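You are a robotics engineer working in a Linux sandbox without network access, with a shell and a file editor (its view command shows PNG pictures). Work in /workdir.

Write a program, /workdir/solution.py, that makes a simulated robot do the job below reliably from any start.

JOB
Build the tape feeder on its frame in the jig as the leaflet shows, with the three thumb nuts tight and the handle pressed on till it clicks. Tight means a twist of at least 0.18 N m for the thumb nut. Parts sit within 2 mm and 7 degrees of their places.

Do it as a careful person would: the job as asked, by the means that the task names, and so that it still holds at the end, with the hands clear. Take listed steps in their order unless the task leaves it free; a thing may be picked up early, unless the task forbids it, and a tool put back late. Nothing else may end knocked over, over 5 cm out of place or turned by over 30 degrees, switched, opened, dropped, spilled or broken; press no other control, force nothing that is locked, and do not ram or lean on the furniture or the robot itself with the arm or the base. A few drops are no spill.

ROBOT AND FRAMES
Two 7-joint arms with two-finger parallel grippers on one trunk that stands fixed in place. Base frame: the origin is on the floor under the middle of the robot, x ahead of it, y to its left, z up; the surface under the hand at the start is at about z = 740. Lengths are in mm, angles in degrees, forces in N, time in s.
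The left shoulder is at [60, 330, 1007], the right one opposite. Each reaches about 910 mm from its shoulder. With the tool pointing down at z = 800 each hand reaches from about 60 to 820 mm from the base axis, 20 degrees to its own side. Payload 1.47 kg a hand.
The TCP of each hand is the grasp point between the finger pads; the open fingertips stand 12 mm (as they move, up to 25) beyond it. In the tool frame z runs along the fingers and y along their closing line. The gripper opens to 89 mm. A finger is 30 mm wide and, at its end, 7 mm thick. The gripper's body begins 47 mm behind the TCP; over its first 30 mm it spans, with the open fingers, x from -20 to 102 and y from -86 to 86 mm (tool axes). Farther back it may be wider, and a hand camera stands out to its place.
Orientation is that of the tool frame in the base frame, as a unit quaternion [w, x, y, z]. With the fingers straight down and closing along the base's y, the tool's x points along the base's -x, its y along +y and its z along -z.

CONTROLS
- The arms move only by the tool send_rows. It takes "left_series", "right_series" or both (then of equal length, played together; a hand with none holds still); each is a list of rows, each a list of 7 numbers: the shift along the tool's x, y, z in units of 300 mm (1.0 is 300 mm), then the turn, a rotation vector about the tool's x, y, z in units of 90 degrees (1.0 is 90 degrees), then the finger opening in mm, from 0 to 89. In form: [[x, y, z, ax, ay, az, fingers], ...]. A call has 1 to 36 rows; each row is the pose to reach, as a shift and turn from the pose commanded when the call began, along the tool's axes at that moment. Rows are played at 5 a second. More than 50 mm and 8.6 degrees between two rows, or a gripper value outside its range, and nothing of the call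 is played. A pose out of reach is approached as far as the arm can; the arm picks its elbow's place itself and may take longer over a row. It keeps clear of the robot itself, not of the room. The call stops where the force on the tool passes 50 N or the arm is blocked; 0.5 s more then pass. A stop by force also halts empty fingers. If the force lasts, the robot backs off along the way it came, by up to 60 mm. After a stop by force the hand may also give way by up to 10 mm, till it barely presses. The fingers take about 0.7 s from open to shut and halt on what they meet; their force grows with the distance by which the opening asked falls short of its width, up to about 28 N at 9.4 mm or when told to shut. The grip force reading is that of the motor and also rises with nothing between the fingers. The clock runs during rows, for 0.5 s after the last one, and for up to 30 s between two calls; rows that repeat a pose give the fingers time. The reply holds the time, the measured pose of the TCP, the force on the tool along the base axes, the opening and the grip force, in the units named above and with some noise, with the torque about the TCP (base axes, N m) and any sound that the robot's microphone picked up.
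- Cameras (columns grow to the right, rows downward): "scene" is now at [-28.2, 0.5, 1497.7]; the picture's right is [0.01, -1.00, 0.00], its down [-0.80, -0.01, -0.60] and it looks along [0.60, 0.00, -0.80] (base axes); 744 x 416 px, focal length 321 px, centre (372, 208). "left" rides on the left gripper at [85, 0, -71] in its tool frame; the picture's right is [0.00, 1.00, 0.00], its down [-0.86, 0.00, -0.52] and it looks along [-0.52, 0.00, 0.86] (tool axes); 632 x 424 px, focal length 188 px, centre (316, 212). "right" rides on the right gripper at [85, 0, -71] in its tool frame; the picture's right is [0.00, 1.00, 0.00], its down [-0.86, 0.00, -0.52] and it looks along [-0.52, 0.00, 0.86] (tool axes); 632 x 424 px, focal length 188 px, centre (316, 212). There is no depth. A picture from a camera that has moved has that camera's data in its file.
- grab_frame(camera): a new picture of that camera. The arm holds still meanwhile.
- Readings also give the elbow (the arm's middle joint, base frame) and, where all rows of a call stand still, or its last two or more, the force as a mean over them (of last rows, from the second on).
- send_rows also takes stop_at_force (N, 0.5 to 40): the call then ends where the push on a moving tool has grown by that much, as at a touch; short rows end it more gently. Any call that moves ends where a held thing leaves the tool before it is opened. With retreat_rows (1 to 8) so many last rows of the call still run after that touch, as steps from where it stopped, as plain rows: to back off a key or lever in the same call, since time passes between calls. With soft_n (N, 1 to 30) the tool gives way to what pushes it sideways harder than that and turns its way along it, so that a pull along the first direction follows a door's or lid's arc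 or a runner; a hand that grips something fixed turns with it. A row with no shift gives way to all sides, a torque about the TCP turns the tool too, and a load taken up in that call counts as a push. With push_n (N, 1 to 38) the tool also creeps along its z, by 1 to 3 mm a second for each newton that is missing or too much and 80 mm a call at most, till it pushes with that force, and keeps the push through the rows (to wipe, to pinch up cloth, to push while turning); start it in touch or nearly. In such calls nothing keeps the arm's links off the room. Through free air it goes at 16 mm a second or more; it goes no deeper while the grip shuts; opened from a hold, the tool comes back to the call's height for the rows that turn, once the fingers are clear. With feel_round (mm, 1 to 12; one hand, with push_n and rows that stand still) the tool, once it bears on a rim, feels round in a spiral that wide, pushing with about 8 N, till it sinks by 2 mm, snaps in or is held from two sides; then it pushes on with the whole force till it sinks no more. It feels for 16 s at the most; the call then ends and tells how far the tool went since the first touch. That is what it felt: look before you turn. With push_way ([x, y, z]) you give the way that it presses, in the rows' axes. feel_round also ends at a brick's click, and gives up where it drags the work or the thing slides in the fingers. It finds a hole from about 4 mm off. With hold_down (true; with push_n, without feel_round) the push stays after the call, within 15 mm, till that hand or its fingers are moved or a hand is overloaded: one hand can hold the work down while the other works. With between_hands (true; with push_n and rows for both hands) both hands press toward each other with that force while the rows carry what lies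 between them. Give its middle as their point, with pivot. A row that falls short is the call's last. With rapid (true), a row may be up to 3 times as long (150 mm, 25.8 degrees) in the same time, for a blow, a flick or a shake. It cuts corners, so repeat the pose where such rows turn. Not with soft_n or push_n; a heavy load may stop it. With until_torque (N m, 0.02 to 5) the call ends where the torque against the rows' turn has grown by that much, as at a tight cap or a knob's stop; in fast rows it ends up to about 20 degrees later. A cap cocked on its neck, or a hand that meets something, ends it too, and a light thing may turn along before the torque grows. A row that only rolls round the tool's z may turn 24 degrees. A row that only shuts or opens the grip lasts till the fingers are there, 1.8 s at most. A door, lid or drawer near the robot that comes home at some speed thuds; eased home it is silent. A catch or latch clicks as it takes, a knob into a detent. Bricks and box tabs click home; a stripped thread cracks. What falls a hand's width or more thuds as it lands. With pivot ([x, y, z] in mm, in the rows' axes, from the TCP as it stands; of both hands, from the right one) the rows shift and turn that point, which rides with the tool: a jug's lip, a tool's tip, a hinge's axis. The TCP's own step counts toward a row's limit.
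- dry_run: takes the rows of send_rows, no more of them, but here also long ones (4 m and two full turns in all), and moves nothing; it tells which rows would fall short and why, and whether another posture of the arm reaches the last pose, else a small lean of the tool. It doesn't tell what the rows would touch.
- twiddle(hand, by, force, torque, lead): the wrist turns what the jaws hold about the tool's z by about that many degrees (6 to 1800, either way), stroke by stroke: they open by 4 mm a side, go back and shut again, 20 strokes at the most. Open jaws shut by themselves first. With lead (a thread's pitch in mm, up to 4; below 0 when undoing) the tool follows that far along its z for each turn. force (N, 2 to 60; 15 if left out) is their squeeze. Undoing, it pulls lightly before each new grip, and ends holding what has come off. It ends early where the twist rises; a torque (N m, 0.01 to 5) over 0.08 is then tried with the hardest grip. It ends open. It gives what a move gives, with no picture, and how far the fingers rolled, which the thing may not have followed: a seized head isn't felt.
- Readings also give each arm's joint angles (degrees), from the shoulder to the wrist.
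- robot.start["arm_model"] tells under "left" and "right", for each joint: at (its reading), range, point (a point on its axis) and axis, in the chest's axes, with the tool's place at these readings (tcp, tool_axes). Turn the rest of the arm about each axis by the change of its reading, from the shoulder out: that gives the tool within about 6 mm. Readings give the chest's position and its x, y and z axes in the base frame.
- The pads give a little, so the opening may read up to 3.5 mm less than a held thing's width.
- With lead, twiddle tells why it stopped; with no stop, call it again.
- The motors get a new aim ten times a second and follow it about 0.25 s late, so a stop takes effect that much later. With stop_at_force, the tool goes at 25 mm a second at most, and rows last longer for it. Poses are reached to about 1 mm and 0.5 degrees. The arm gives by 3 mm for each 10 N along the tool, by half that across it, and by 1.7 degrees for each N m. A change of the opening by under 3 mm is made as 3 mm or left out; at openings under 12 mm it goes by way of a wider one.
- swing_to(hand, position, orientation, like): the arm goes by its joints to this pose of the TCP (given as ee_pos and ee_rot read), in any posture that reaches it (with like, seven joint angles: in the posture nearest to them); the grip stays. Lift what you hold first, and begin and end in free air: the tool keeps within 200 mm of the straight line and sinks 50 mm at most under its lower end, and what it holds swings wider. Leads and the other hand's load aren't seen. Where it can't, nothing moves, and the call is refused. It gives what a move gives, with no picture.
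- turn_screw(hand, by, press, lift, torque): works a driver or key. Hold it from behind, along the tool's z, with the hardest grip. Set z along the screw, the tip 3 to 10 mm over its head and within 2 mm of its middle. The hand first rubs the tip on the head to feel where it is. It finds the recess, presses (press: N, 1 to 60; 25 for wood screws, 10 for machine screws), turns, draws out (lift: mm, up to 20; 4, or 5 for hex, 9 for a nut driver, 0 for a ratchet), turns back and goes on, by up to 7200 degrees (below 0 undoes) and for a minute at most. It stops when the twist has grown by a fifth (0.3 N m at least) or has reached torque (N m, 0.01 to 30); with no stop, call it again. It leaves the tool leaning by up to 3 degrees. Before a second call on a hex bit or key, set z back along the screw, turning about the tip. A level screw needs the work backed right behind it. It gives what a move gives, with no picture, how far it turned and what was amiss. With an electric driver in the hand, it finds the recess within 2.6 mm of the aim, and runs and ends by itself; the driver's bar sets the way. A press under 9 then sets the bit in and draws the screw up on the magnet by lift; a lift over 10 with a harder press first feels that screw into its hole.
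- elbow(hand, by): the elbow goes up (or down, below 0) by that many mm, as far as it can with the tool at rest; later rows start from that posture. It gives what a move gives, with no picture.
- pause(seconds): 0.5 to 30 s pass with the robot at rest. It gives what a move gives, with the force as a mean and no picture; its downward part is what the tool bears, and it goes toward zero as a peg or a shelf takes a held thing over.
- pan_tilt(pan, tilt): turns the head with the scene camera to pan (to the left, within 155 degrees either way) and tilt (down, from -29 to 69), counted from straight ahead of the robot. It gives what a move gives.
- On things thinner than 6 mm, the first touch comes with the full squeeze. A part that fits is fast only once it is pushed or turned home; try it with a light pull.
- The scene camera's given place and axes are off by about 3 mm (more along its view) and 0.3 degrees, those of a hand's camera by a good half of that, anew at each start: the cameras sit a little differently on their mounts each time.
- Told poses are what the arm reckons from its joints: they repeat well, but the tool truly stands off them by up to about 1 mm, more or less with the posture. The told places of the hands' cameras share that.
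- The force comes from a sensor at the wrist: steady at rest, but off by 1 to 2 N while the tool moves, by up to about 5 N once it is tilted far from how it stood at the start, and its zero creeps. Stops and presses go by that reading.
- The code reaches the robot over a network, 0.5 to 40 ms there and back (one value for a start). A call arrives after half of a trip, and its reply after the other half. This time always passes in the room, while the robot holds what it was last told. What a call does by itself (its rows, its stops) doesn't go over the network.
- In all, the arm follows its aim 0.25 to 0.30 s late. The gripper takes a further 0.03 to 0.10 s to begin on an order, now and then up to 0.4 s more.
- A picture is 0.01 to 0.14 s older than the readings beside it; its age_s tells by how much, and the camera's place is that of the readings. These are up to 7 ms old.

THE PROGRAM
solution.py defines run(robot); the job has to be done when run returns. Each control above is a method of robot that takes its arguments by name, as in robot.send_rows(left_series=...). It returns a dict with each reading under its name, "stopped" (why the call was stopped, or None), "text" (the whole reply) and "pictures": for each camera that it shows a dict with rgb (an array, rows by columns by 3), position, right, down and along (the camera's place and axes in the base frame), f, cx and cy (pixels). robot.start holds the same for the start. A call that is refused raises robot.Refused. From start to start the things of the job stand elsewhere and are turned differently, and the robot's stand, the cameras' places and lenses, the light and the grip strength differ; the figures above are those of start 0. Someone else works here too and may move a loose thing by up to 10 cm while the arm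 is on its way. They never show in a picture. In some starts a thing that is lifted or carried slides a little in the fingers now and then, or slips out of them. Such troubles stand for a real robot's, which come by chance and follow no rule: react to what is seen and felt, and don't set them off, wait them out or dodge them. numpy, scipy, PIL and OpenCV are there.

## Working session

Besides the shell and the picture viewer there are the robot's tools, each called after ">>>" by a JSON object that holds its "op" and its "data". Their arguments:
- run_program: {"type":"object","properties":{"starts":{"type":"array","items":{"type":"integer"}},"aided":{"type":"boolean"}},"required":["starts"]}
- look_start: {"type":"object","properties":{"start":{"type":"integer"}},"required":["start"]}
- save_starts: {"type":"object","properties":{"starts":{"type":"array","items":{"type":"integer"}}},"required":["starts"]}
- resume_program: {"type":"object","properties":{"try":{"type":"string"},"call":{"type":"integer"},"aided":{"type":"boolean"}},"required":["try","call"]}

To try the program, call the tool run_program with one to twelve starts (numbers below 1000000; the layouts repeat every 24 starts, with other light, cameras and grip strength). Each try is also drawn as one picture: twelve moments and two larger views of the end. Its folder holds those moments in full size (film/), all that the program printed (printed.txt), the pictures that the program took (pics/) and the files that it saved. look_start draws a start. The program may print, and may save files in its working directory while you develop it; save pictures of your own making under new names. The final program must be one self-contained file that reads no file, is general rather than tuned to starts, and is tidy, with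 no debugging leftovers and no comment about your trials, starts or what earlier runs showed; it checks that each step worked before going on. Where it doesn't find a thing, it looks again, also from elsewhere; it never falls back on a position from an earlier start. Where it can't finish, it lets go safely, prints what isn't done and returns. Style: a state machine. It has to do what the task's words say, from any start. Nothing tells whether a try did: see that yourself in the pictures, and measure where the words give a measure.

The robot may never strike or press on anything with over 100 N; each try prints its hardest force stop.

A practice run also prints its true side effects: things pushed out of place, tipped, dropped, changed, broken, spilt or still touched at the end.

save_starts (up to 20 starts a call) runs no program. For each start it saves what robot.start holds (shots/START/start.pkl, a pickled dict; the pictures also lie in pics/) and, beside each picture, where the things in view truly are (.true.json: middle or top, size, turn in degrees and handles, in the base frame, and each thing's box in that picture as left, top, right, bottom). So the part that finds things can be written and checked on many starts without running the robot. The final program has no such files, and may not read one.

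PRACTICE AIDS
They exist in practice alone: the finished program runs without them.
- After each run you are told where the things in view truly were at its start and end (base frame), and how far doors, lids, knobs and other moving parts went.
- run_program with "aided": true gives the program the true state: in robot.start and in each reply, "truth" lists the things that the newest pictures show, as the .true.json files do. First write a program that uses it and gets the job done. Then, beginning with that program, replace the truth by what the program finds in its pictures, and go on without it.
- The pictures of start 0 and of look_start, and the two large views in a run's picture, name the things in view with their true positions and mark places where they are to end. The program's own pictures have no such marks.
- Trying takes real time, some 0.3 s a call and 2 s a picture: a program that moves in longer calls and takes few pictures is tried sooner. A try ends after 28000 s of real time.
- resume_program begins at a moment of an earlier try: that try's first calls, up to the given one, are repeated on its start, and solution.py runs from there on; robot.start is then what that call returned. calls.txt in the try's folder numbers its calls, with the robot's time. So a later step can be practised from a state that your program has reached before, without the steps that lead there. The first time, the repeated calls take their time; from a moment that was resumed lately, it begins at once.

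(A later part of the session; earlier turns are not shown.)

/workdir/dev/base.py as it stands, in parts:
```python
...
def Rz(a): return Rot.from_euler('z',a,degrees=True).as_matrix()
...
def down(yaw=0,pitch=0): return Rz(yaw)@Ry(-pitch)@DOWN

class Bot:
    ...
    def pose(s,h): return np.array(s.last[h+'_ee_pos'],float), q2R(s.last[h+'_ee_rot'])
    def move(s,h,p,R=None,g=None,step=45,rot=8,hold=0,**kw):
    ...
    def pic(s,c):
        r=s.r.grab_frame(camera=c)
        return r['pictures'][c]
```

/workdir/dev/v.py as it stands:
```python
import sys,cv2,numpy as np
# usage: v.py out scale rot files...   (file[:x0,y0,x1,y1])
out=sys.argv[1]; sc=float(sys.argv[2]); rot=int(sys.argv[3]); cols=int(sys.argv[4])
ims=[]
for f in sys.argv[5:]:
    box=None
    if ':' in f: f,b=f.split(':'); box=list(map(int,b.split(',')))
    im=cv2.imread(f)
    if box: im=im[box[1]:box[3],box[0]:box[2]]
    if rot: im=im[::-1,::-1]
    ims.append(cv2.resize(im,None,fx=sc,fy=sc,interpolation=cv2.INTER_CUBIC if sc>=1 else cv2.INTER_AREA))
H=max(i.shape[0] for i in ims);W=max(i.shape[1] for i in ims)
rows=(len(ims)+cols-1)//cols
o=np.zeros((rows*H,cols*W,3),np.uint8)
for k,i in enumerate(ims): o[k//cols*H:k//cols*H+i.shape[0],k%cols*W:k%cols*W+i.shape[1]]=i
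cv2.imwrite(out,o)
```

View /tmp/a.png

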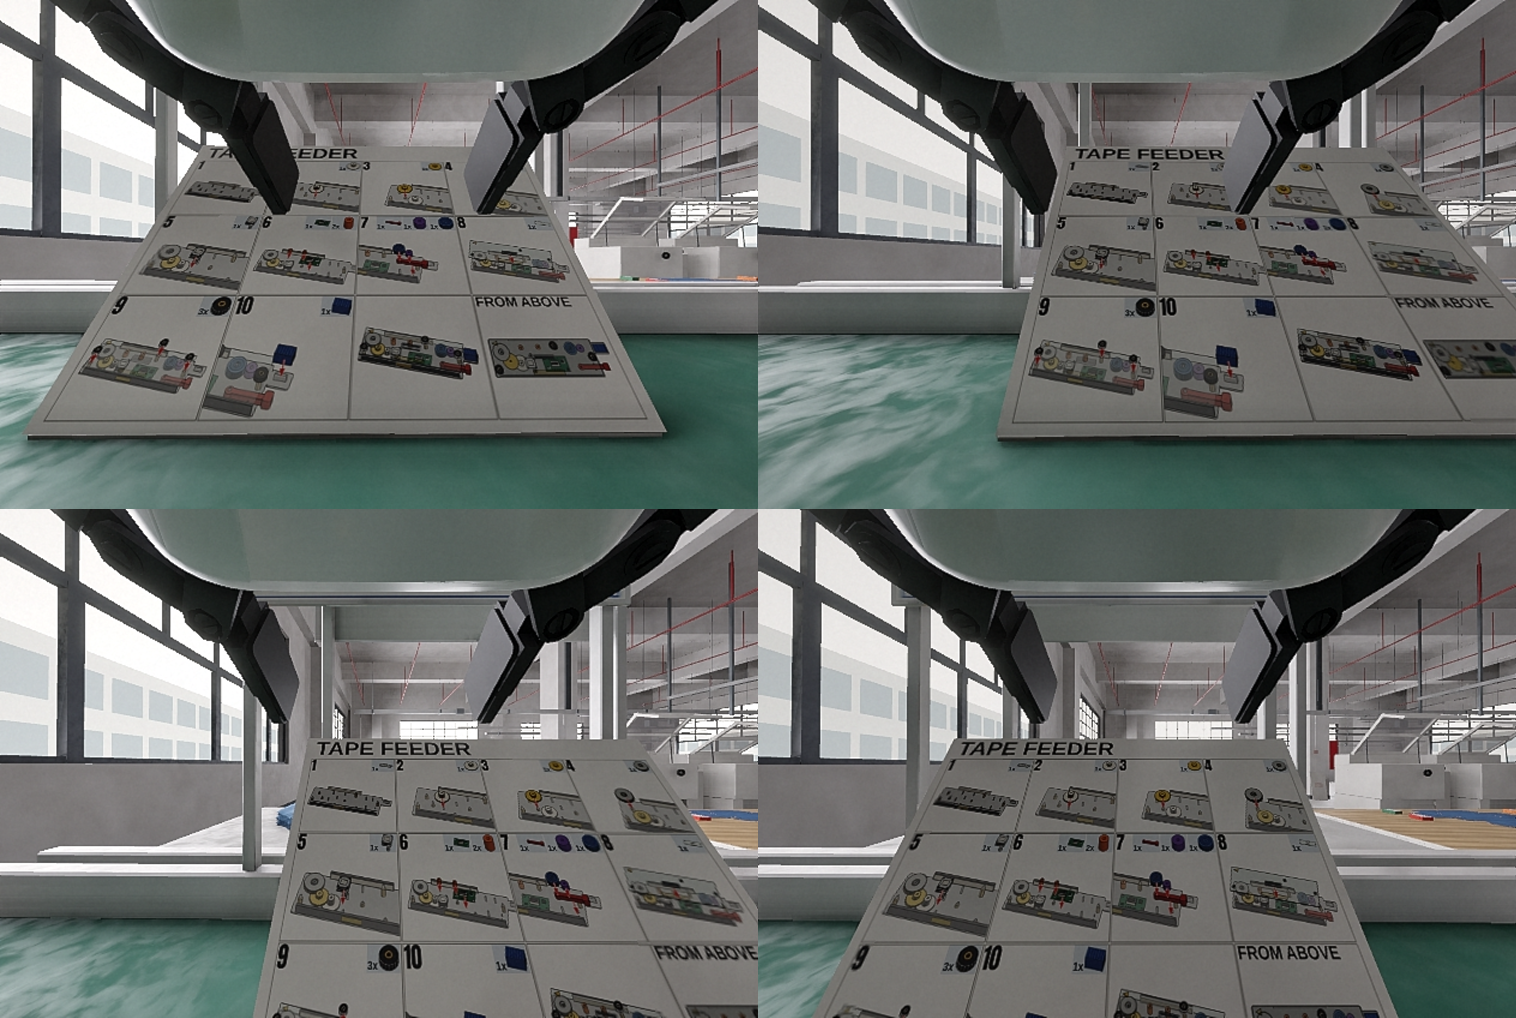

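```bash
cd /workdir; P=runs/004_start0/pics; python3 dev/v.py /tmp/a.png 1.5 1 2 $P/019_right.png:0,0,632,330 $P/021_right.png:0,0,632,330 $P/023_right.png:0,0,632,330 $P/025_right.png:0,0,632,330 $P/028_right.png:0,0,632,330 $P/030_right.png:0,0,632,330;  python3 dev/v.py /tmp/b.png 3.5 1 1 $P/008_right.png:100,50,580,300
```

```text
(no output)
```

View /tmp/a.png

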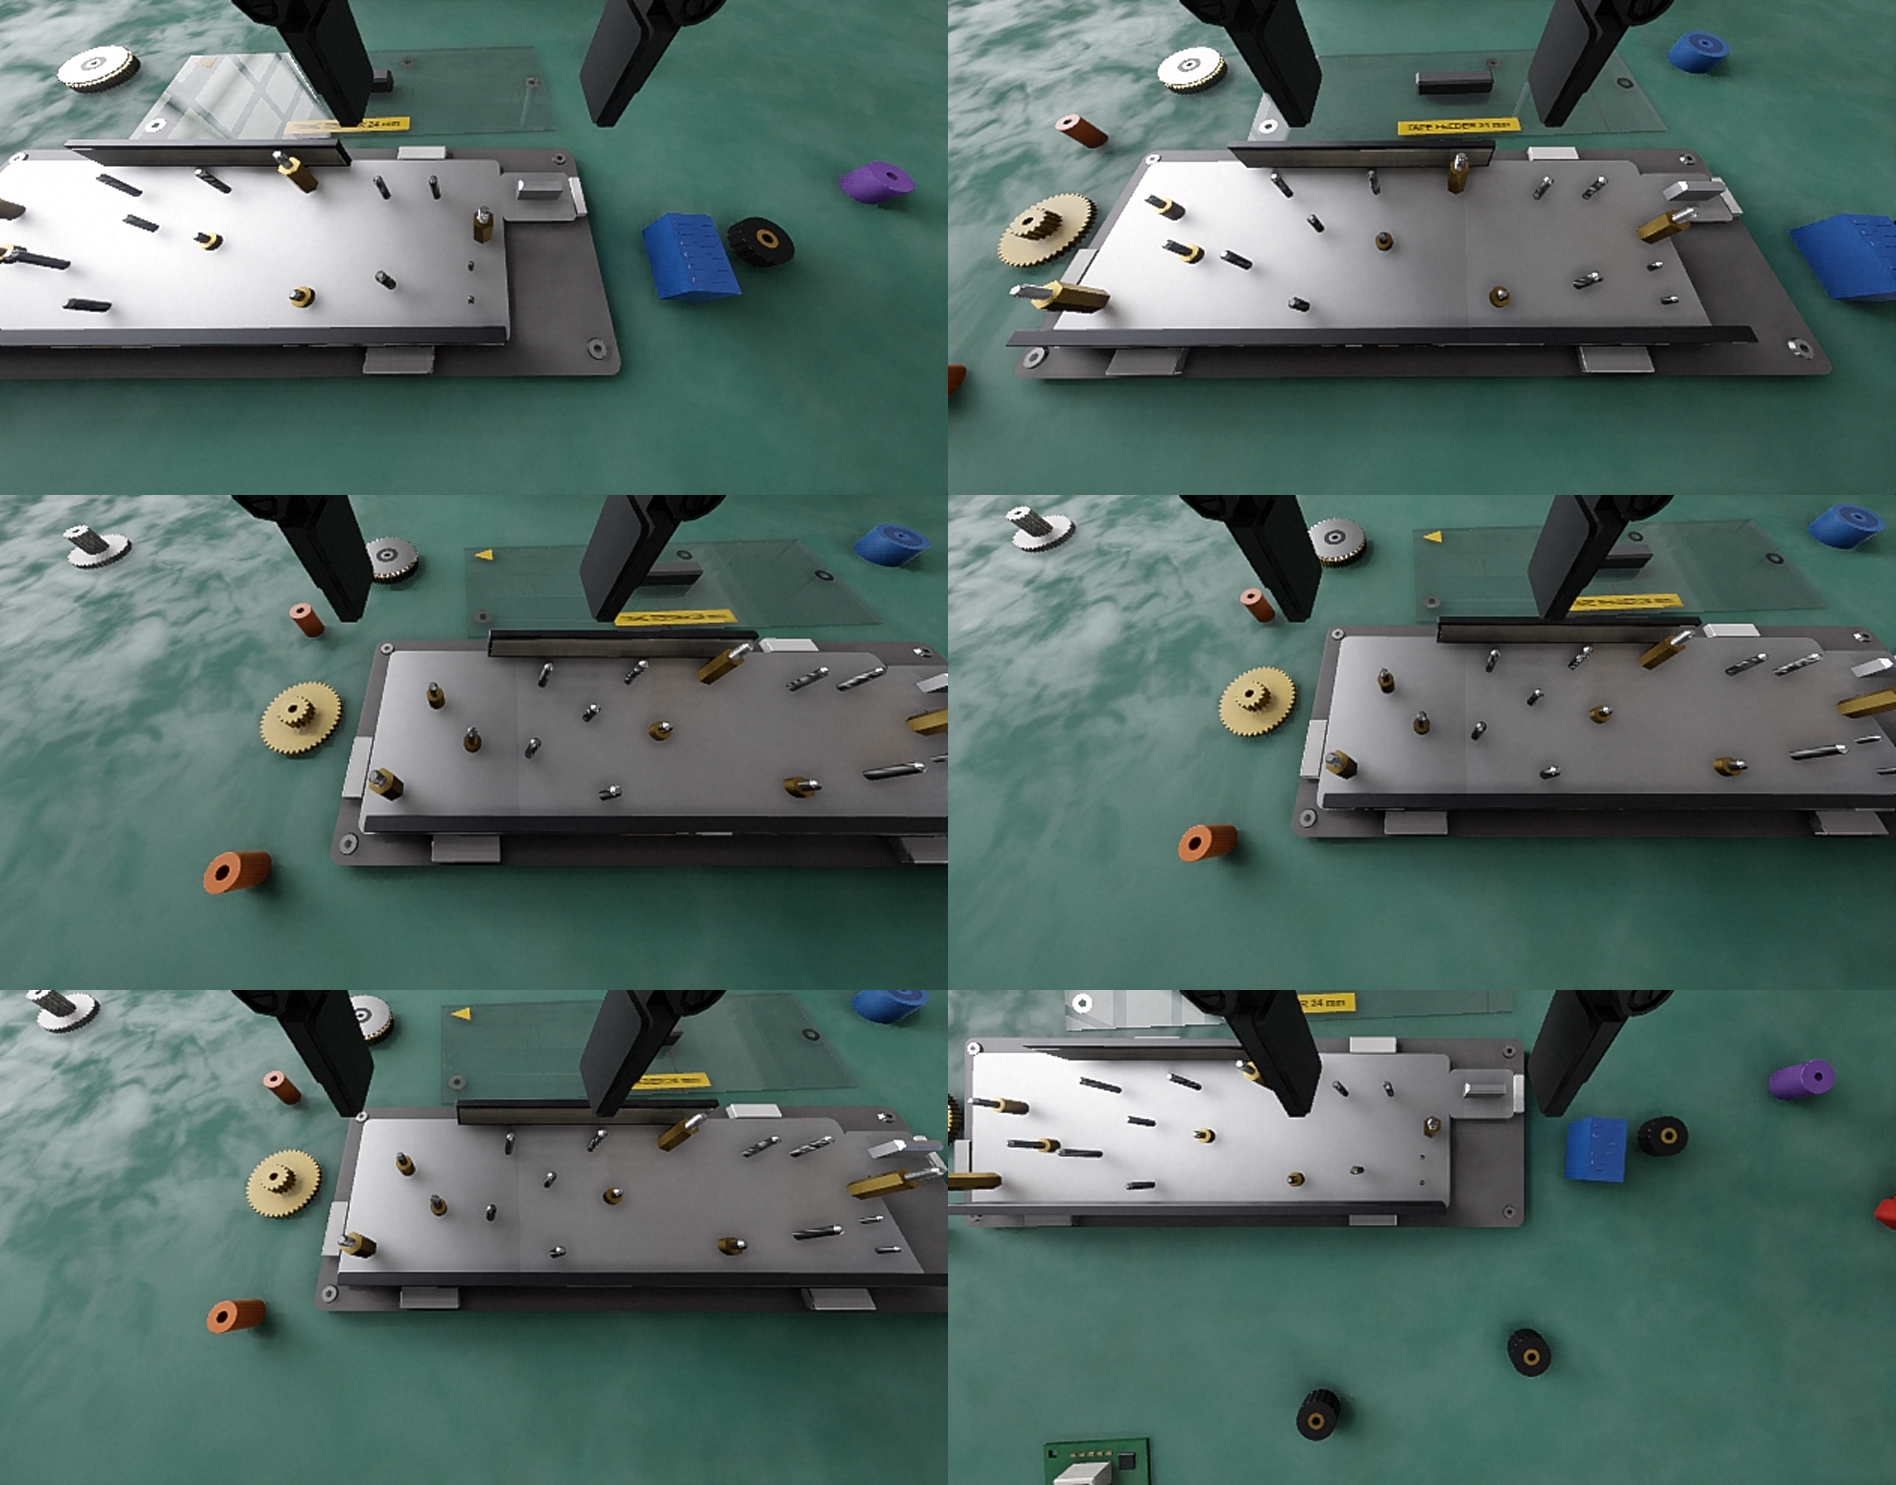

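View /tmp/b.png

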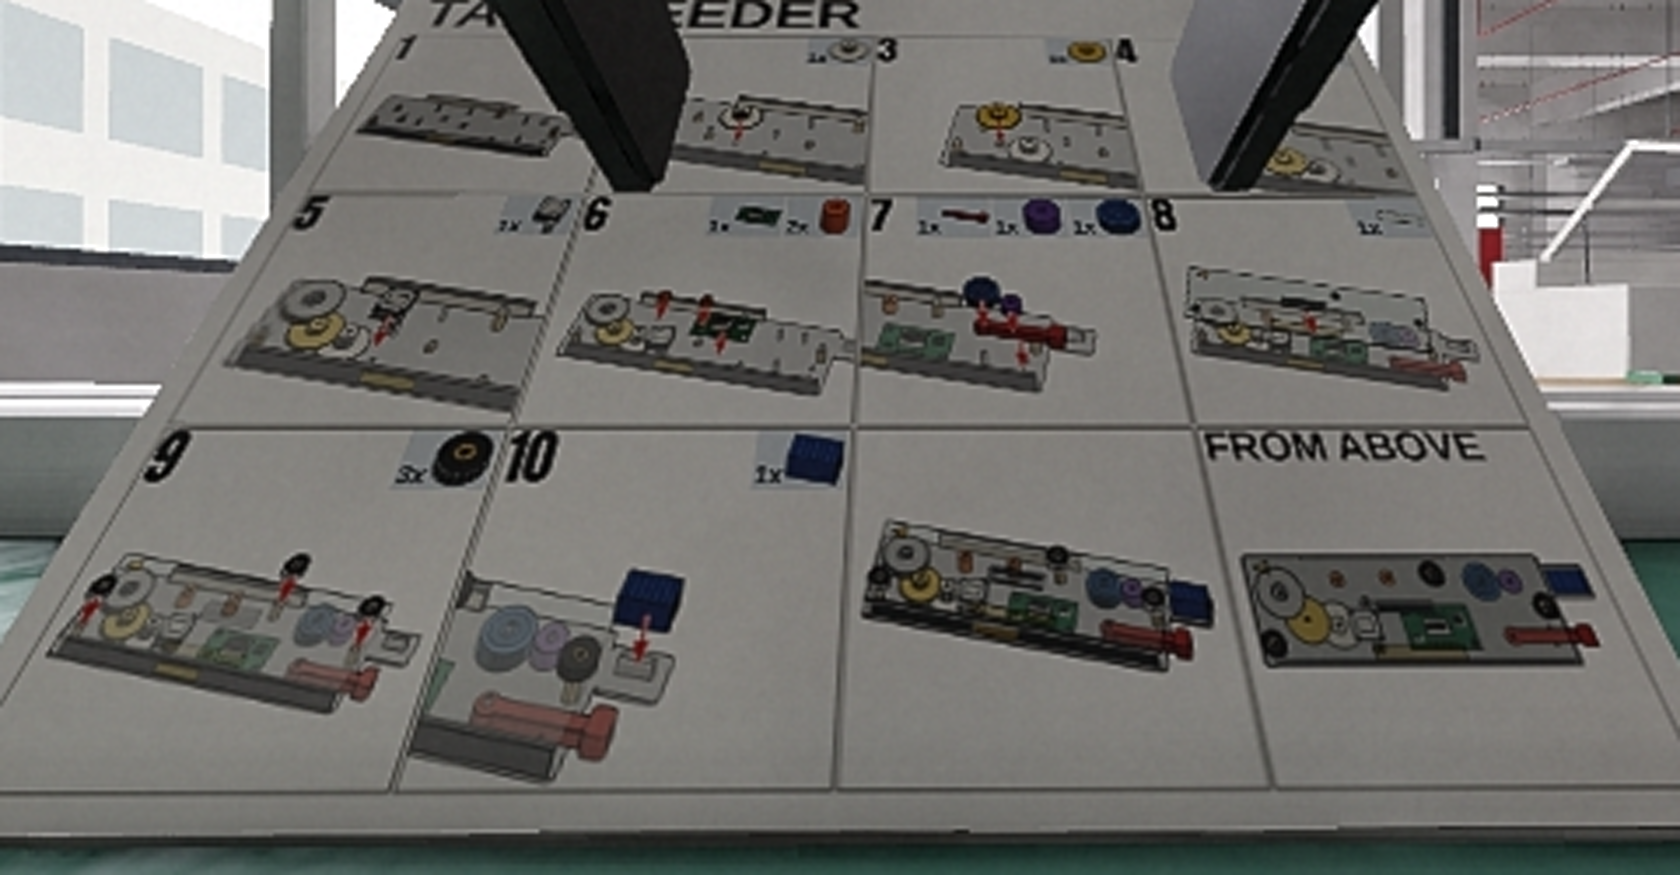

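```bash
cd /workdir; cat > dev/geo.py <<'E'
import json,cv2,numpy as np
def load(f):
    c=json.load(open(f[:-4]+'.json'))
    for k in('position','right','down','along'): c[k]=np.array(c[k],float)
    c['rgb']=cv2.imread(f)[:,:,::-1].copy(); return c
def ray(c,u,v):
    d=c['along']+c['right']*(u-c['cx'])/c['f']+c['down']*(v-c['cy'])/c['f']; return d/np.linalg.norm(d)
def proj(c,P):
    d=np.asarray(P,float)-c['position']; z=d@c['along']
    return np.stack([c['cx']+c['f']*(d@c['right'])/z,c['cy']+c['f']*(d@c['down'])/z],-1)
def tri(obs):
    A=np.zeros((3,3));b=np.zeros(3)
    for c,u,v in obs:
        d=ray(c,u,v);M=np.eye(3)-np.outer(d,d);A+=M;b+=M@c['position']
    return np.linalg.solve(A,b)
def rect(c,O,U,V,w,h,s,interp=cv2.INTER_CUBIC):
    a,b=np.meshgrid((np.arange(int(w*s))+.5)/s,(np.arange(int(h*s))+.5)/s)
    P=np.array(O,float)+a[...,None]*np.array(U,float)+b[...,None]*np.array(V,float)
    uv=proj(c,P).astype(np.float32)-0.5
    return cv2.remap(c['rgb'],uv[...,0],uv[...,1],interp)
def top(c,x,y,z,w,h,s):
    return rect(c,[x+h/2,y+w/2,z],[0,-1,0],[-1,0,0],w,h,s)
def sheet(ims,cols,out):
    H=max(i.shape[0] for i in ims);W=max(i.shape[1] for i in ims)
    rows=(len(ims)+cols-1)//cols
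    o=np.zeros((rows*H,cols*W,3),np.uint8)
    for k,i in enumerate(ims): o[k//cols*H:k//cols*H+i.shape[0],k%cols*W:k%cols*W+i.shape[1]]=i
    cv2.imwrite(out,o[:,:,::-1])
E
cd dev; python3 -c "
from geo import *
P='../runs/004_start0/pics/'
L=lambda n:load(P+n+'_right.png')
f=lambda n,u,v:(L(n),632-u/1.2,424-v/1.2)
print(tri([f('008',28,436),f('010',240,437)]))
print(tri([f('013',311,229),f('015',195,229)]))
print(tri([f('013',645,231),f('015',527,231)]))
for n in ['019','021','023','025','028','030']: print(n,L(n)['position'],L(n)['along'])
"; grep -n -i -E "short|stop|reach" ../runs/004_start0/printed.txt
```

```text
[873.20635206 159.73344523 744.78016011]
[1010.6997269   154.20402035 1005.70019858]
[1007.20611977 -248.55111109 1003.67662776]
019 [ 525.2 -119.1  900.6] [ 0.5193 -0.0059 -0.8546]
021 [525.8   0.  902.2] [ 0.5171 -0.0025 -0.8559]
023 [523.9 119.6 900. ] [ 5.172e-01 -4.000e-04 -8.559e-01]
025 [524.9 120.  907. ] [ 0.4503 -0.0011 -0.8929]
028 [528.2  98.8 912. ] [ 0.383   0.0064 -0.9237]
030 [ 553.4 -118.3  934.9] [ 0.0029 -0.0044 -1.    ]
22:dict_keys(['stopped', 'text', 'time_s', 'left_ee_pos', 'left_ee_rot', 'left_force', 'left_wrist_torque', 'left_gripper_width', 'left_grip_force', 'left_joint angles', 'left_elbow', 'right_ee_pos', 'right_ee_rot', 'right_force', 'right_wrist_torque', 'right_gripper_width', 'right_grip_force', 'right_joint angles', 'right_elbow', "left joints allow a turn about the tool's z of", 'chest position', 'chest axes', 'head pan, tilt', 'truth', 'pictures']) dict_keys([])
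23:taken dict_keys(['stopped', 'text', 'taken', 'truth', 'pictures'])
```

```bash
cd /workdir; cat > dev/e2.py <<'E'
def run(robot):
    b=Bot(robot)
    O=np.array([1010.7,154.2,1005.7]);U=np.array([-3.5,-402.7,-2.]);U/=np.linalg.norm(U)
    V=np.array([873.2,159.7,744.8])-O;V-=U*(V@U);V/=np.linalg.norm(V);N=np.cross(V,U)
    print(N)
    R=down(0,55)
    b.move('right',[450,-350,1000],down())
    for h,cols in (('left',(0,1)),('right',(2,3))):
        b.move(h,[750,100 if h=='left' else -150,980],R)
        for c in cols:
            for row in ((0,1,2) if c%2==0 else (2,1,0)):
                C=O+U*(10+96*(c+.5))+V*(28+87*(row+.5))
                p=C+N*24-V*45
                r=b.move(h,p,R,step=30); print(h,c,row,p.round(),r[h+'_ee_pos'],r['stopped'],r[h+'_force'])
                b.pic(h)
        p,_=b.pose(h); b.move(h,p+[-100,0,50],R)
        b.move(h,[450,350 if h=='left' else -350,1000],down())
E
cat dev/base.py dev/e2.py > solution.py
```

```text
(no output)
```

>>> {"op": "run_program", "data": {"starts": [0], "aided": true}}

```text
start 0: the program ran to its end; ended at 35 s after 31 calls; force stops 0; side effects: none; picture: runs/005_start0/film.png
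truly, at the start (base frame, mm): white gear middle [741.0, 450.0, 751.0], turned 120.0 degrees; yellow gear middle [586.0, 223.0, 747.0], turned -114.0 degrees; sprocket wheel middle [726.0, 193.0, 745.0], turned -100.0 degrees; stepper drive middle [640.0, 503.0, 751.0], turned 125.0 degrees; feeder control card middle [345.0, 104.0, 746.0], turned -87.0 degrees; guide roller middle [654.0, 237.0, 750.0], turned 93.0 degrees; guide roller middle [511.0, 222.0, 750.0], turned -21.0 degrees; peel wheel middle [743.0, -240.0, 749.0], turned 21.0 degrees; pinch wheel middle [611.0, -372.0, 749.0], turned -141.0 degrees; latch lever middle [550.0, -467.0, 749.0], turned 146.0 degrees; feeder side cover middle [703.0, -25.0, 748.0], turned -87.0 degrees; thumb nut middle [430.0, -189.0, 747.0], turned 51.0 degrees; thumb nut middle [390.0, -50.0, 747.0], turned -39.0 degrees; thumb nut middle [573.0, -278.0, 747.0], turned -10.0 degrees; feeder handle middle [563.0, -230.0, 753.0], turned -4.0 degrees; feeder frame middle [576.0, -2.0, 766.0], turned -90.0 degrees
truly, at the end (base frame, mm): white gear middle [741.0, 450.0, 751.0], turned 120.0 degrees; yellow gear middle [586.0, 223.0, 747.0], turned -114.0 degrees; sprocket wheel middle [726.0, 193.0, 745.0], turned -100.0 degrees; stepper drive middle [640.0, 503.0, 751.0], turned 125.0 degrees; feeder control card middle [345.0, 104.0, 746.0], turned -87.0 degrees; guide roller middle [654.0, 237.0, 750.0], turned 93.0 degrees; guide roller middle [511.0, 222.0, 750.0], turned -21.0 degrees; peel wheel middle [743.0, -240.0, 749.0], turned 21.0 degrees; pinch wheel middle [611.0, -372.0, 749.0], turned -141.0 degrees; latch lever middle [550.0, -467.0, 749.0], turned 146.0 degrees; feeder side cover middle [703.0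, -25.0, 748.0], turned -87.0 degrees; thumb nut middle [430.0, -189.0, 747.0], turned 51.0 degrees; thumb nut middle [390.0, -50.0, 747.0], turned -39.0 degrees; thumb nut middle [573.0, -278.0, 747.0], turned -10.0 degrees; feeder handle middle [563.0, -230.0, 753.0], turned -4.0 degrees; feeder frame middle [576.0, -2.0, 766.0], turned -90.0 degrees
[-0.88460117  0.00537241  0.4663174 ]
left 0 0 [977.  97. 993.] [915.2, 100.5, 988.9] None [2.1, -2.1, 0.4]
left 0 1 [936.  97. 916.] [916.0, 98.3, 981.4] None [1.8, -2.2, 0.4]
left 0 2 [895.  98. 839.] [893.8, 98.8, 838.7] None [1.9, -1.9, 0.0]
left 1 2 [895.   2. 839.] [894.1, 44.3, 838.7] None [1.5, -2.1, 0.4]
left 1 1 [935.   1. 916.] [893.9, 43.9, 839.6] None [1.8, -2.0, 0.5]
left 1 0 [976.   1. 993.] [894.1, 43.9, 841.2] None [1.7, -2.1, 0.3]
right 2 0 [975. -95. 992.] [918.7, -109.5, 988.6] None [-2.0, -1.3, 0.3]
right 2 1 [934. -95. 915.] [919.6, -106.9, 971.7] None [-2.0, -1.6, -0.1]
right 2 2 [894. -94. 838.] [893.7, -92.9, 839.9] None [-2.1, -1.4, 0.0]
right 3 2 [ 893. -190.  838.] [894.0, -189.5, 836.9] None [-2.0, -1.3, 0.0]
right 3 1 [ 934. -191.  915.] [933.1, -191.2, 914.7] None [-1.9, -1.4, -0.2]
right 3 0 [ 974. -191.  992.] [942.3, -190.9, 935.2] None [-1.9, -1.0, 0.4]
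```

```bash
cd /workdir/dev; ls ../runs/005_start0/pics/*.png | tr '\n' ' '; python3 -c "
from geo import *
import glob
F=sorted(glob.glob('../runs/005_start0/pics/*.png'))[3:]
C=[load(f) for f in F]
O=np.array([1010.7,154.2,1005.7]);U=np.array([-3.5,-402.7,-2.]);U/=np.linalg.norm(U)
V=np.array([873.2,159.7,744.8])-O;V-=U*(V@U);V/=np.linalg.norm(V)
best={(0,0):0,(1,0):0,(2,0):6,(3,0):11,(0,1):1,(1,1):1,(2,1):7,(3,1):10,(0,2):2,(1,2):3,(2,2):8,(3,2):9}
ims=[]
for r in range(3):
  for c in range(4):
    im=rect(C[best[c,r]],O+U*(8+96*c)+V*(22+87*r),U,V,102,92,6)
    ims.append(np.clip(im*(230/np.percentile(im,80)),0,255).astype(np.uint8))
sheet(ims[:6],3,'/tmp/a.png');sheet(ims[6:],3,'/tmp/b.png')
"
```

```text
../runs/005_start0/pics/000_left.png ../runs/005_start0/pics/000_right.png ../runs/005_start0/pics/000_scene.png ../runs/005_start0/pics/005_left.png ../runs/005_start0/pics/007_left.png ../runs/005_start0/pics/009_left.png ../runs/005_start0/pics/011_left.png ../runs/005_start0/pics/013_left.png ../runs/005_start0/pics/016_left.png ../runs/005_start0/pics/022_right.png ../runs/005_start0/pics/025_right.png ../runs/005_start0/pics/027_right.png ../runs/005_start0/pics/029_right.png ../runs/005_start0/pics/032_right.png ../runs/005_start0/pics/034_right.png 
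```

View /tmp/a.png

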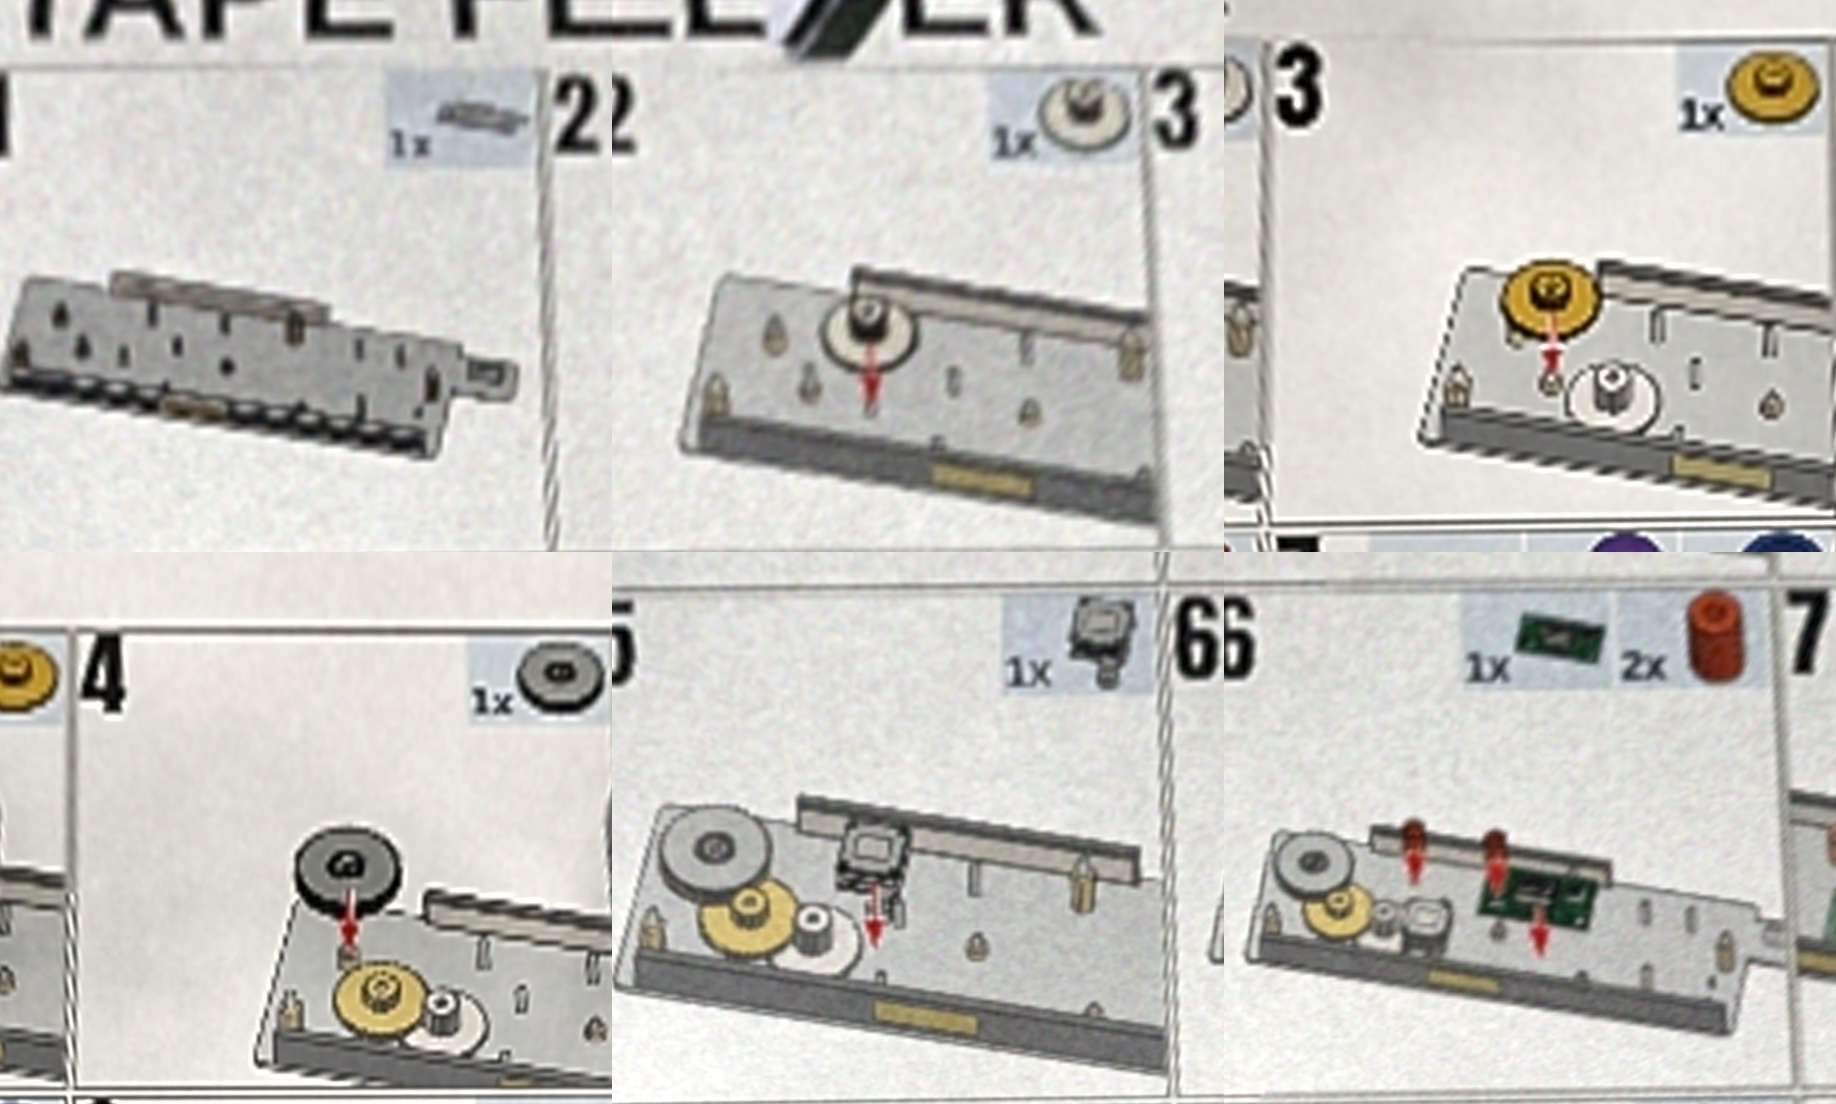

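View /tmp/b.png

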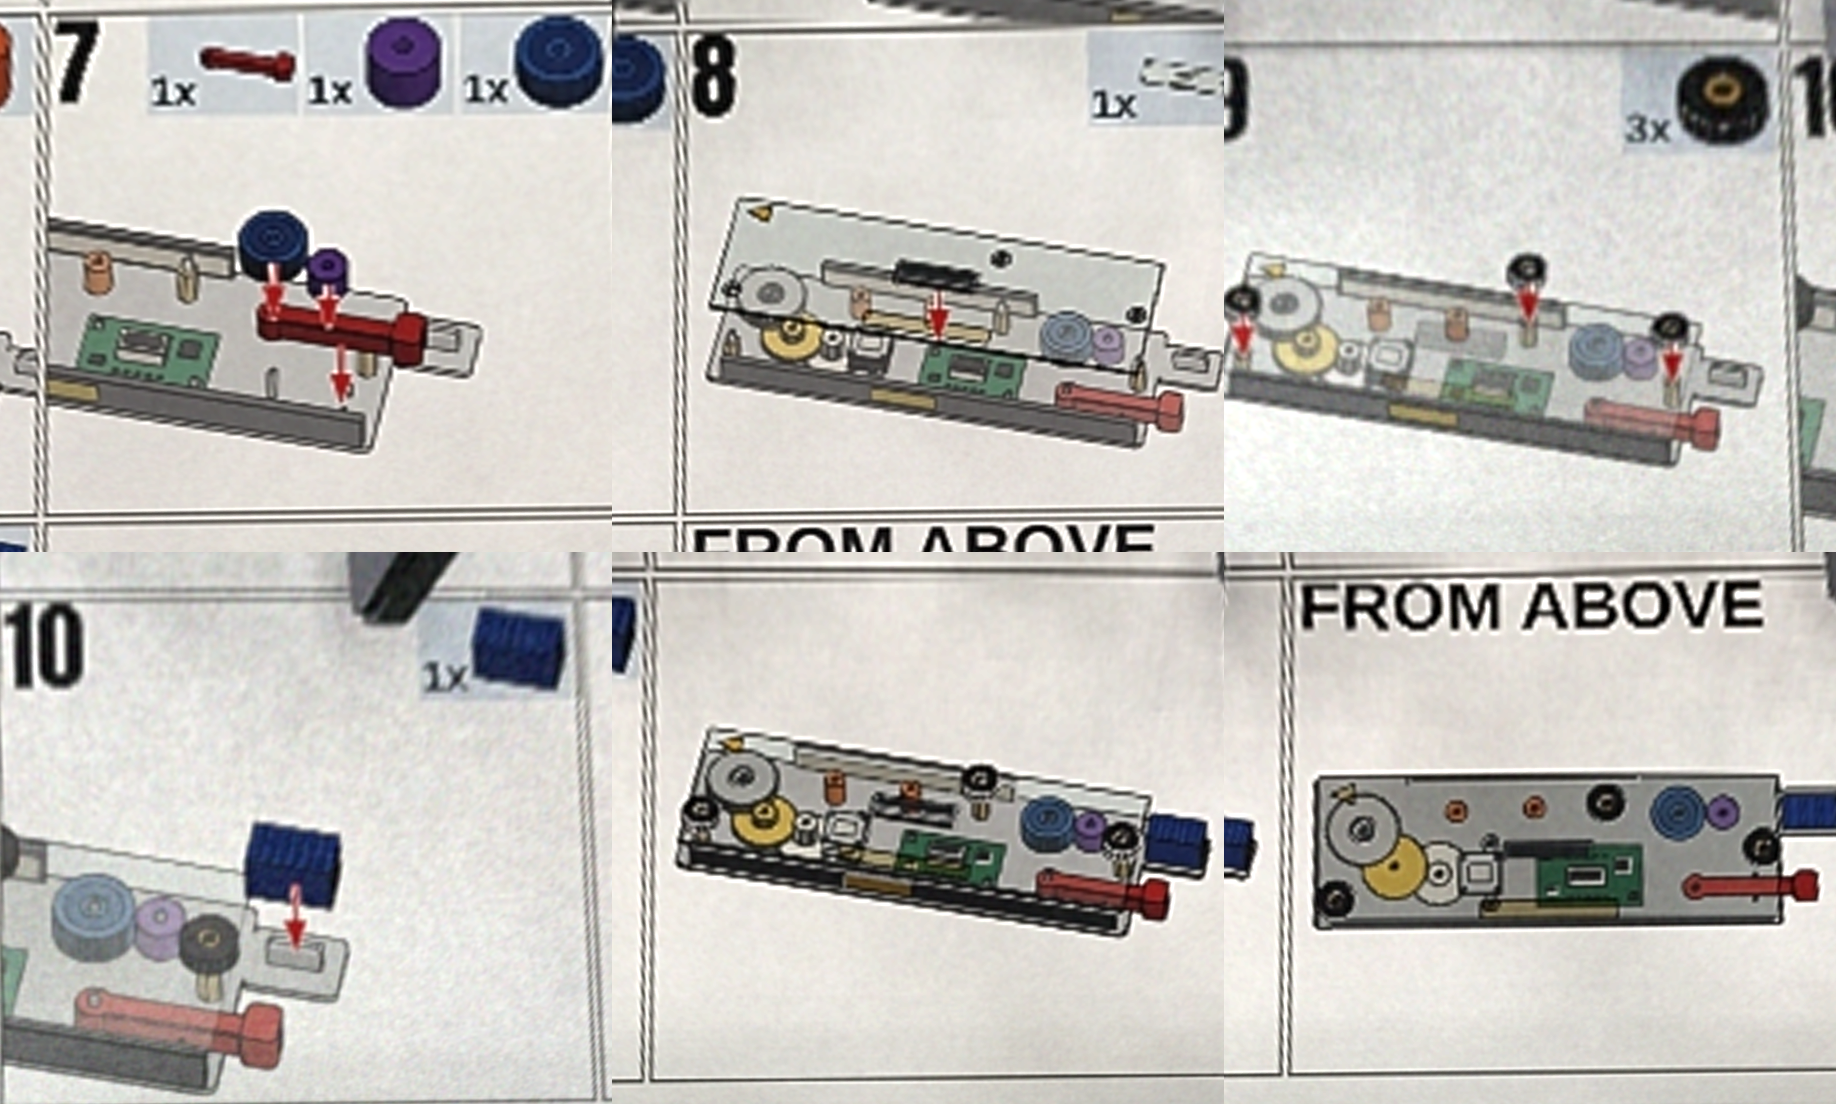

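```bash
cd /workdir; cat > dev/e3.py <<'E'
def run(robot):
    b=Bot(robot)
    log=[]
    def shot(h,name,xy,yaw,z,off=55,pitch=0):
        R=down(yaw,pitch); p=np.array([xy[0],xy[1],z])-Rz(yaw)@np.array([-off,0,0])
        r=b.move(h,p,R,step=40)
        c=b.pic(h); print(name,yaw,p.round(),r[h+'_ee_pos'],r['stopped'],r[h+'_joint angles'])
        log.append((name,h,c))
    def up(h):
        p,R=b.pose(h); b.move(h,[p[0],p[1],830])
    b.move('right',[450,-350,1000],down())
    h='left'
    b.move(h,[450,250,850],down())
    flip=False
    for name,xy,z in [('card',(345,104),772),('roller',(511,222),800),('yellow',(586,223),800),('stepper',(640,503),777),('white',(741,450),777),('sprocket',(726,193),778)]:
        Y=[0,90,180,270][::-1 if flip else 1]; flip=not flip
        p,R=b.pose(h); b.move(h,np.array([xy[0],xy[1],830])-Rz(Y[0])@np.array([-55,0,0]))
        for y in Y: shot(h,name,xy,y,z)
        up(h)
    for y in (130,70,10):
        for yaw in [0,90,180][::-1 if y==70 else 1]: shot(h,'frame',(576,y),yaw,803)
    up(h); b.move(h,[450,400,1000],down(90))
    h='right'; flip=False
    b.move(h,[450,-250,850],down())
    for name,xy,z in [('nut',(430,-189),772),('lever',(550,-467),777),('pinch',(611,-372),777),('handle',(563,-230),800),('peel',(743,-240),777),('cover',(703,-25),800)]:
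        Y=[0,-90,-180,-270][::-1 if flip else 1]; flip=not flip
        p,R=b.pose(h); b.move(h,np.array([xy[0],xy[1],830])-Rz(Y[0])@np.array([-55,0,0]))
        for y in Y: shot(h,name,xy,y,z)
        up(h)
    for y in (-20,-80,-140):
        for yaw in [0,-90,-180][::-1 if y==-80 else 1]: shot(h,'frame',(576,y),yaw,803)
    up(h)
    pickle.dump(log,open('log.pkl','wb'))
E
cat dev/base.py dev/e3.py > solution.py
```

```text
(no output)
```

>>> {"op": "run_program", "data": {"starts": [0], "aided": true}}

```text
start 0: the program ran to its end; ended at 205 s after 162 calls; force stops 0; side effects: none; picture: runs/006_start0/film.png
truly, at the start (base frame, mm): white gear middle [741.0, 450.0, 751.0], turned 120.0 degrees; yellow gear middle [586.0, 223.0, 747.0], turned -114.0 degrees; sprocket wheel middle [726.0, 193.0, 745.0], turned -100.0 degrees; stepper drive middle [640.0, 503.0, 751.0], turned 125.0 degrees; feeder control card middle [345.0, 104.0, 746.0], turned -87.0 degrees; guide roller middle [654.0, 237.0, 750.0], turned 93.0 degrees; guide roller middle [511.0, 222.0, 750.0], turned -21.0 degrees; peel wheel middle [743.0, -240.0, 749.0], turned 21.0 degrees; pinch wheel middle [611.0, -372.0, 749.0], turned -141.0 degrees; latch lever middle [550.0, -467.0, 749.0], turned 146.0 degrees; feeder side cover middle [703.0, -25.0, 748.0], turned -87.0 degrees; thumb nut middle [430.0, -189.0, 747.0], turned 51.0 degrees; thumb nut middle [390.0, -50.0, 747.0], turned -39.0 degrees; thumb nut middle [573.0, -278.0, 747.0], turned -10.0 degrees; feeder handle middle [563.0, -230.0, 753.0], turned -4.0 degrees; feeder frame middle [576.0, -2.0, 766.0], turned -90.0 degrees
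truly, at the end (base frame, mm): white gear middle [741.0, 450.0, 751.0], turned 120.0 degrees; yellow gear middle [586.0, 223.0, 747.0], turned -114.0 degrees; sprocket wheel middle [726.0, 193.0, 745.0], turned -100.0 degrees; stepper drive middle [640.0, 503.0, 751.0], turned 125.0 degrees; feeder control card middle [345.0, 104.0, 746.0], turned -87.0 degrees; guide roller middle [654.0, 237.0, 750.0], turned 93.0 degrees; guide roller middle [511.0, 222.0, 750.0], turned -21.0 degrees; pinch wheel middle [611.0, -372.0, 749.0], turned -141.0 degrees; latch lever middle [550.0, -467.0, 749.0], turned 146.0 degrees; feeder side cover middle [703.0, -25.0, 748.0], turned -87.0 degrees; thumb nut middle [430.0, -189.0, 747.0], turned 51.0 degrees; thumb nut middle [390.0, -50.0, 747.0], turned -39.0 degrees; thumb nut middle [573.0, -278.0, 747.0], turned -10.0 degrees; feeder handle middle [563.0, -230.0, 753.0], turned -4.0 degrees; feeder frame middle [576.0, -2.0, 766.0], turned -90.0 degrees; tape feeder leaflet middle [968.0, -47.0, 873.0], turned -90.0 degrees
2.  777.] [666.4, -372.0, 778.6] None [-34.7, 47.3, 38.9, 91.7, -34.7, 53.4, -163.9]
pinch -90 [ 611. -427.  777.] [610.4, -426.9, 776.8] None [-30.7, 34.0, 22.8, 106.4, -18.2, 43.3, -87.7]
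pinch -180 [ 556. -372.  777.] [555.8, -371.2, 776.8] None [-11.8, 22.5, 7.1, 122.2, -5.1, 35.5, -1.0]
pinch -270 [ 611. -317.  777.] [610.9, -316.9, 776.4] None [7.4, 30.7, -6.6, 108.8, 5.5, 41.0, 87.3]
handle -270 [ 563. -175.  800.] [563.3, -173.5, 800.9] None [20.8, 24.0, -3.8, 114.7, 2.8, 41.5, 105.1]
handle -180 [ 508. -230.  800.] [507.4, -229.7, 799.8] None [4.0, 13.6, 8.6, 131.0, -3.9, 35.3, 15.4]
handle -90 [ 563. -285.  800.] [563.3, -285.3, 798.6] None [-13.6, 22.0, 19.3, 119.8, -11.3, 39.9, -76.8]
handle 0 [ 618. -230.  800.] [618.1, -230.2, 800.8] None [-20.1, 35.7, 34.6, 103.4, -25.7, 49.0, -153.2]
peel 0 [ 798. -240.  777.] [775.2, -237.7, 825.3] None [1.5, 74.2, 27.6, 24.9, -26.5, 83.6, -166.9]
peel -90 [ 743. -295.  777.] [743.5, -296.1, 777.7] None [-9.2, 57.9, 21.0, 63.4, -20.3, 61.9, -77.9]
peel -180 [ 688. -240.  777.] [687.5, -239.6, 775.8] None [4.3, 44.8, 5.1, 84.3, -4.6, 51.1, 10.8]
peel -270 [ 743. -185.  777.] [742.6, -184.9, 776.9] None [17.6, 61.3, -11.2, 55.1, 11.1, 64.9, 97.3]
cover -270 [703.  30. 800.] [706.9, -6.7, 819.0] None [28.0, 76.8, -9.1, 19.1, 9.0, 84.0, 115.0]
cover -180 [648. -25. 800.] [647.9, -24.9, 800.7] None [24.2, 48.3, 4.7, 73.8, -4.0, 57.7, 29.2]
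cover -90 [703. -80. 800.] [703.1, -80.3, 799.8] None [10.7, 57.8, 19.5, 59.3, -18.1, 65.8, -60.9]
cover 0 [758. -25. 800.] [727.9, -53.8, 800.0] None [18.3, 77.8, 23.3, 21.5, -23.2, 82.5, -108.1]
frame 0 [631. -20. 803.] [631.8, -19.6, 803.1] None [12.4, 48.2, 23.2, 77.3, -19.8, 58.5, -141.1]
frame -90 [576. -75. 803.] [576.4, -75.3, 803.6] None [19.2, 31.7, 8.0, 101.9, -5.8, 46.8, -59.9]
frame -180 [521. -20. 803.] [521.4, -20.0, 802.8] None [39.6, 28.7, -6.3, 106.8, 4.4, 45.1, 30.7]
frame -180 [521. -80. 803.] [520.3, -79.3, 802.6] None [35.7, 23.4, -7.4, 115.5, 4.4, 41.3, 25.8]
frame -90 [ 576. -135.  803.] [576.4, -134.4, 803.5] None [15.2, 27.8, 6.0, 108.2, -3.9, 44.2, -66.7]
frame 0 [631. -80. 803.] [630.4, -80.6, 802.8] None [5.9, 42.3, 23.0, 87.5, -19.1, 54.0, -145.2]
frame 0 [ 631. -140.  803.] [630.7, -139.6, 803.1] None [0.6, 38.0, 21.7, 94.3, -17.0, 50.7, -151.2]
frame -90 [ 576. -195.  803.] [576.1, -195.7, 803.3] None [8.5, 24.8, 6.4, 113.1, -3.8, 42.4, -72.5]
frame -180 [ 521. -140.  803.] [521.4, -140.1, 802.9] None [28.3, 19.5, -6.0, 121.2, 2.8, 39.6, 20.1]
```

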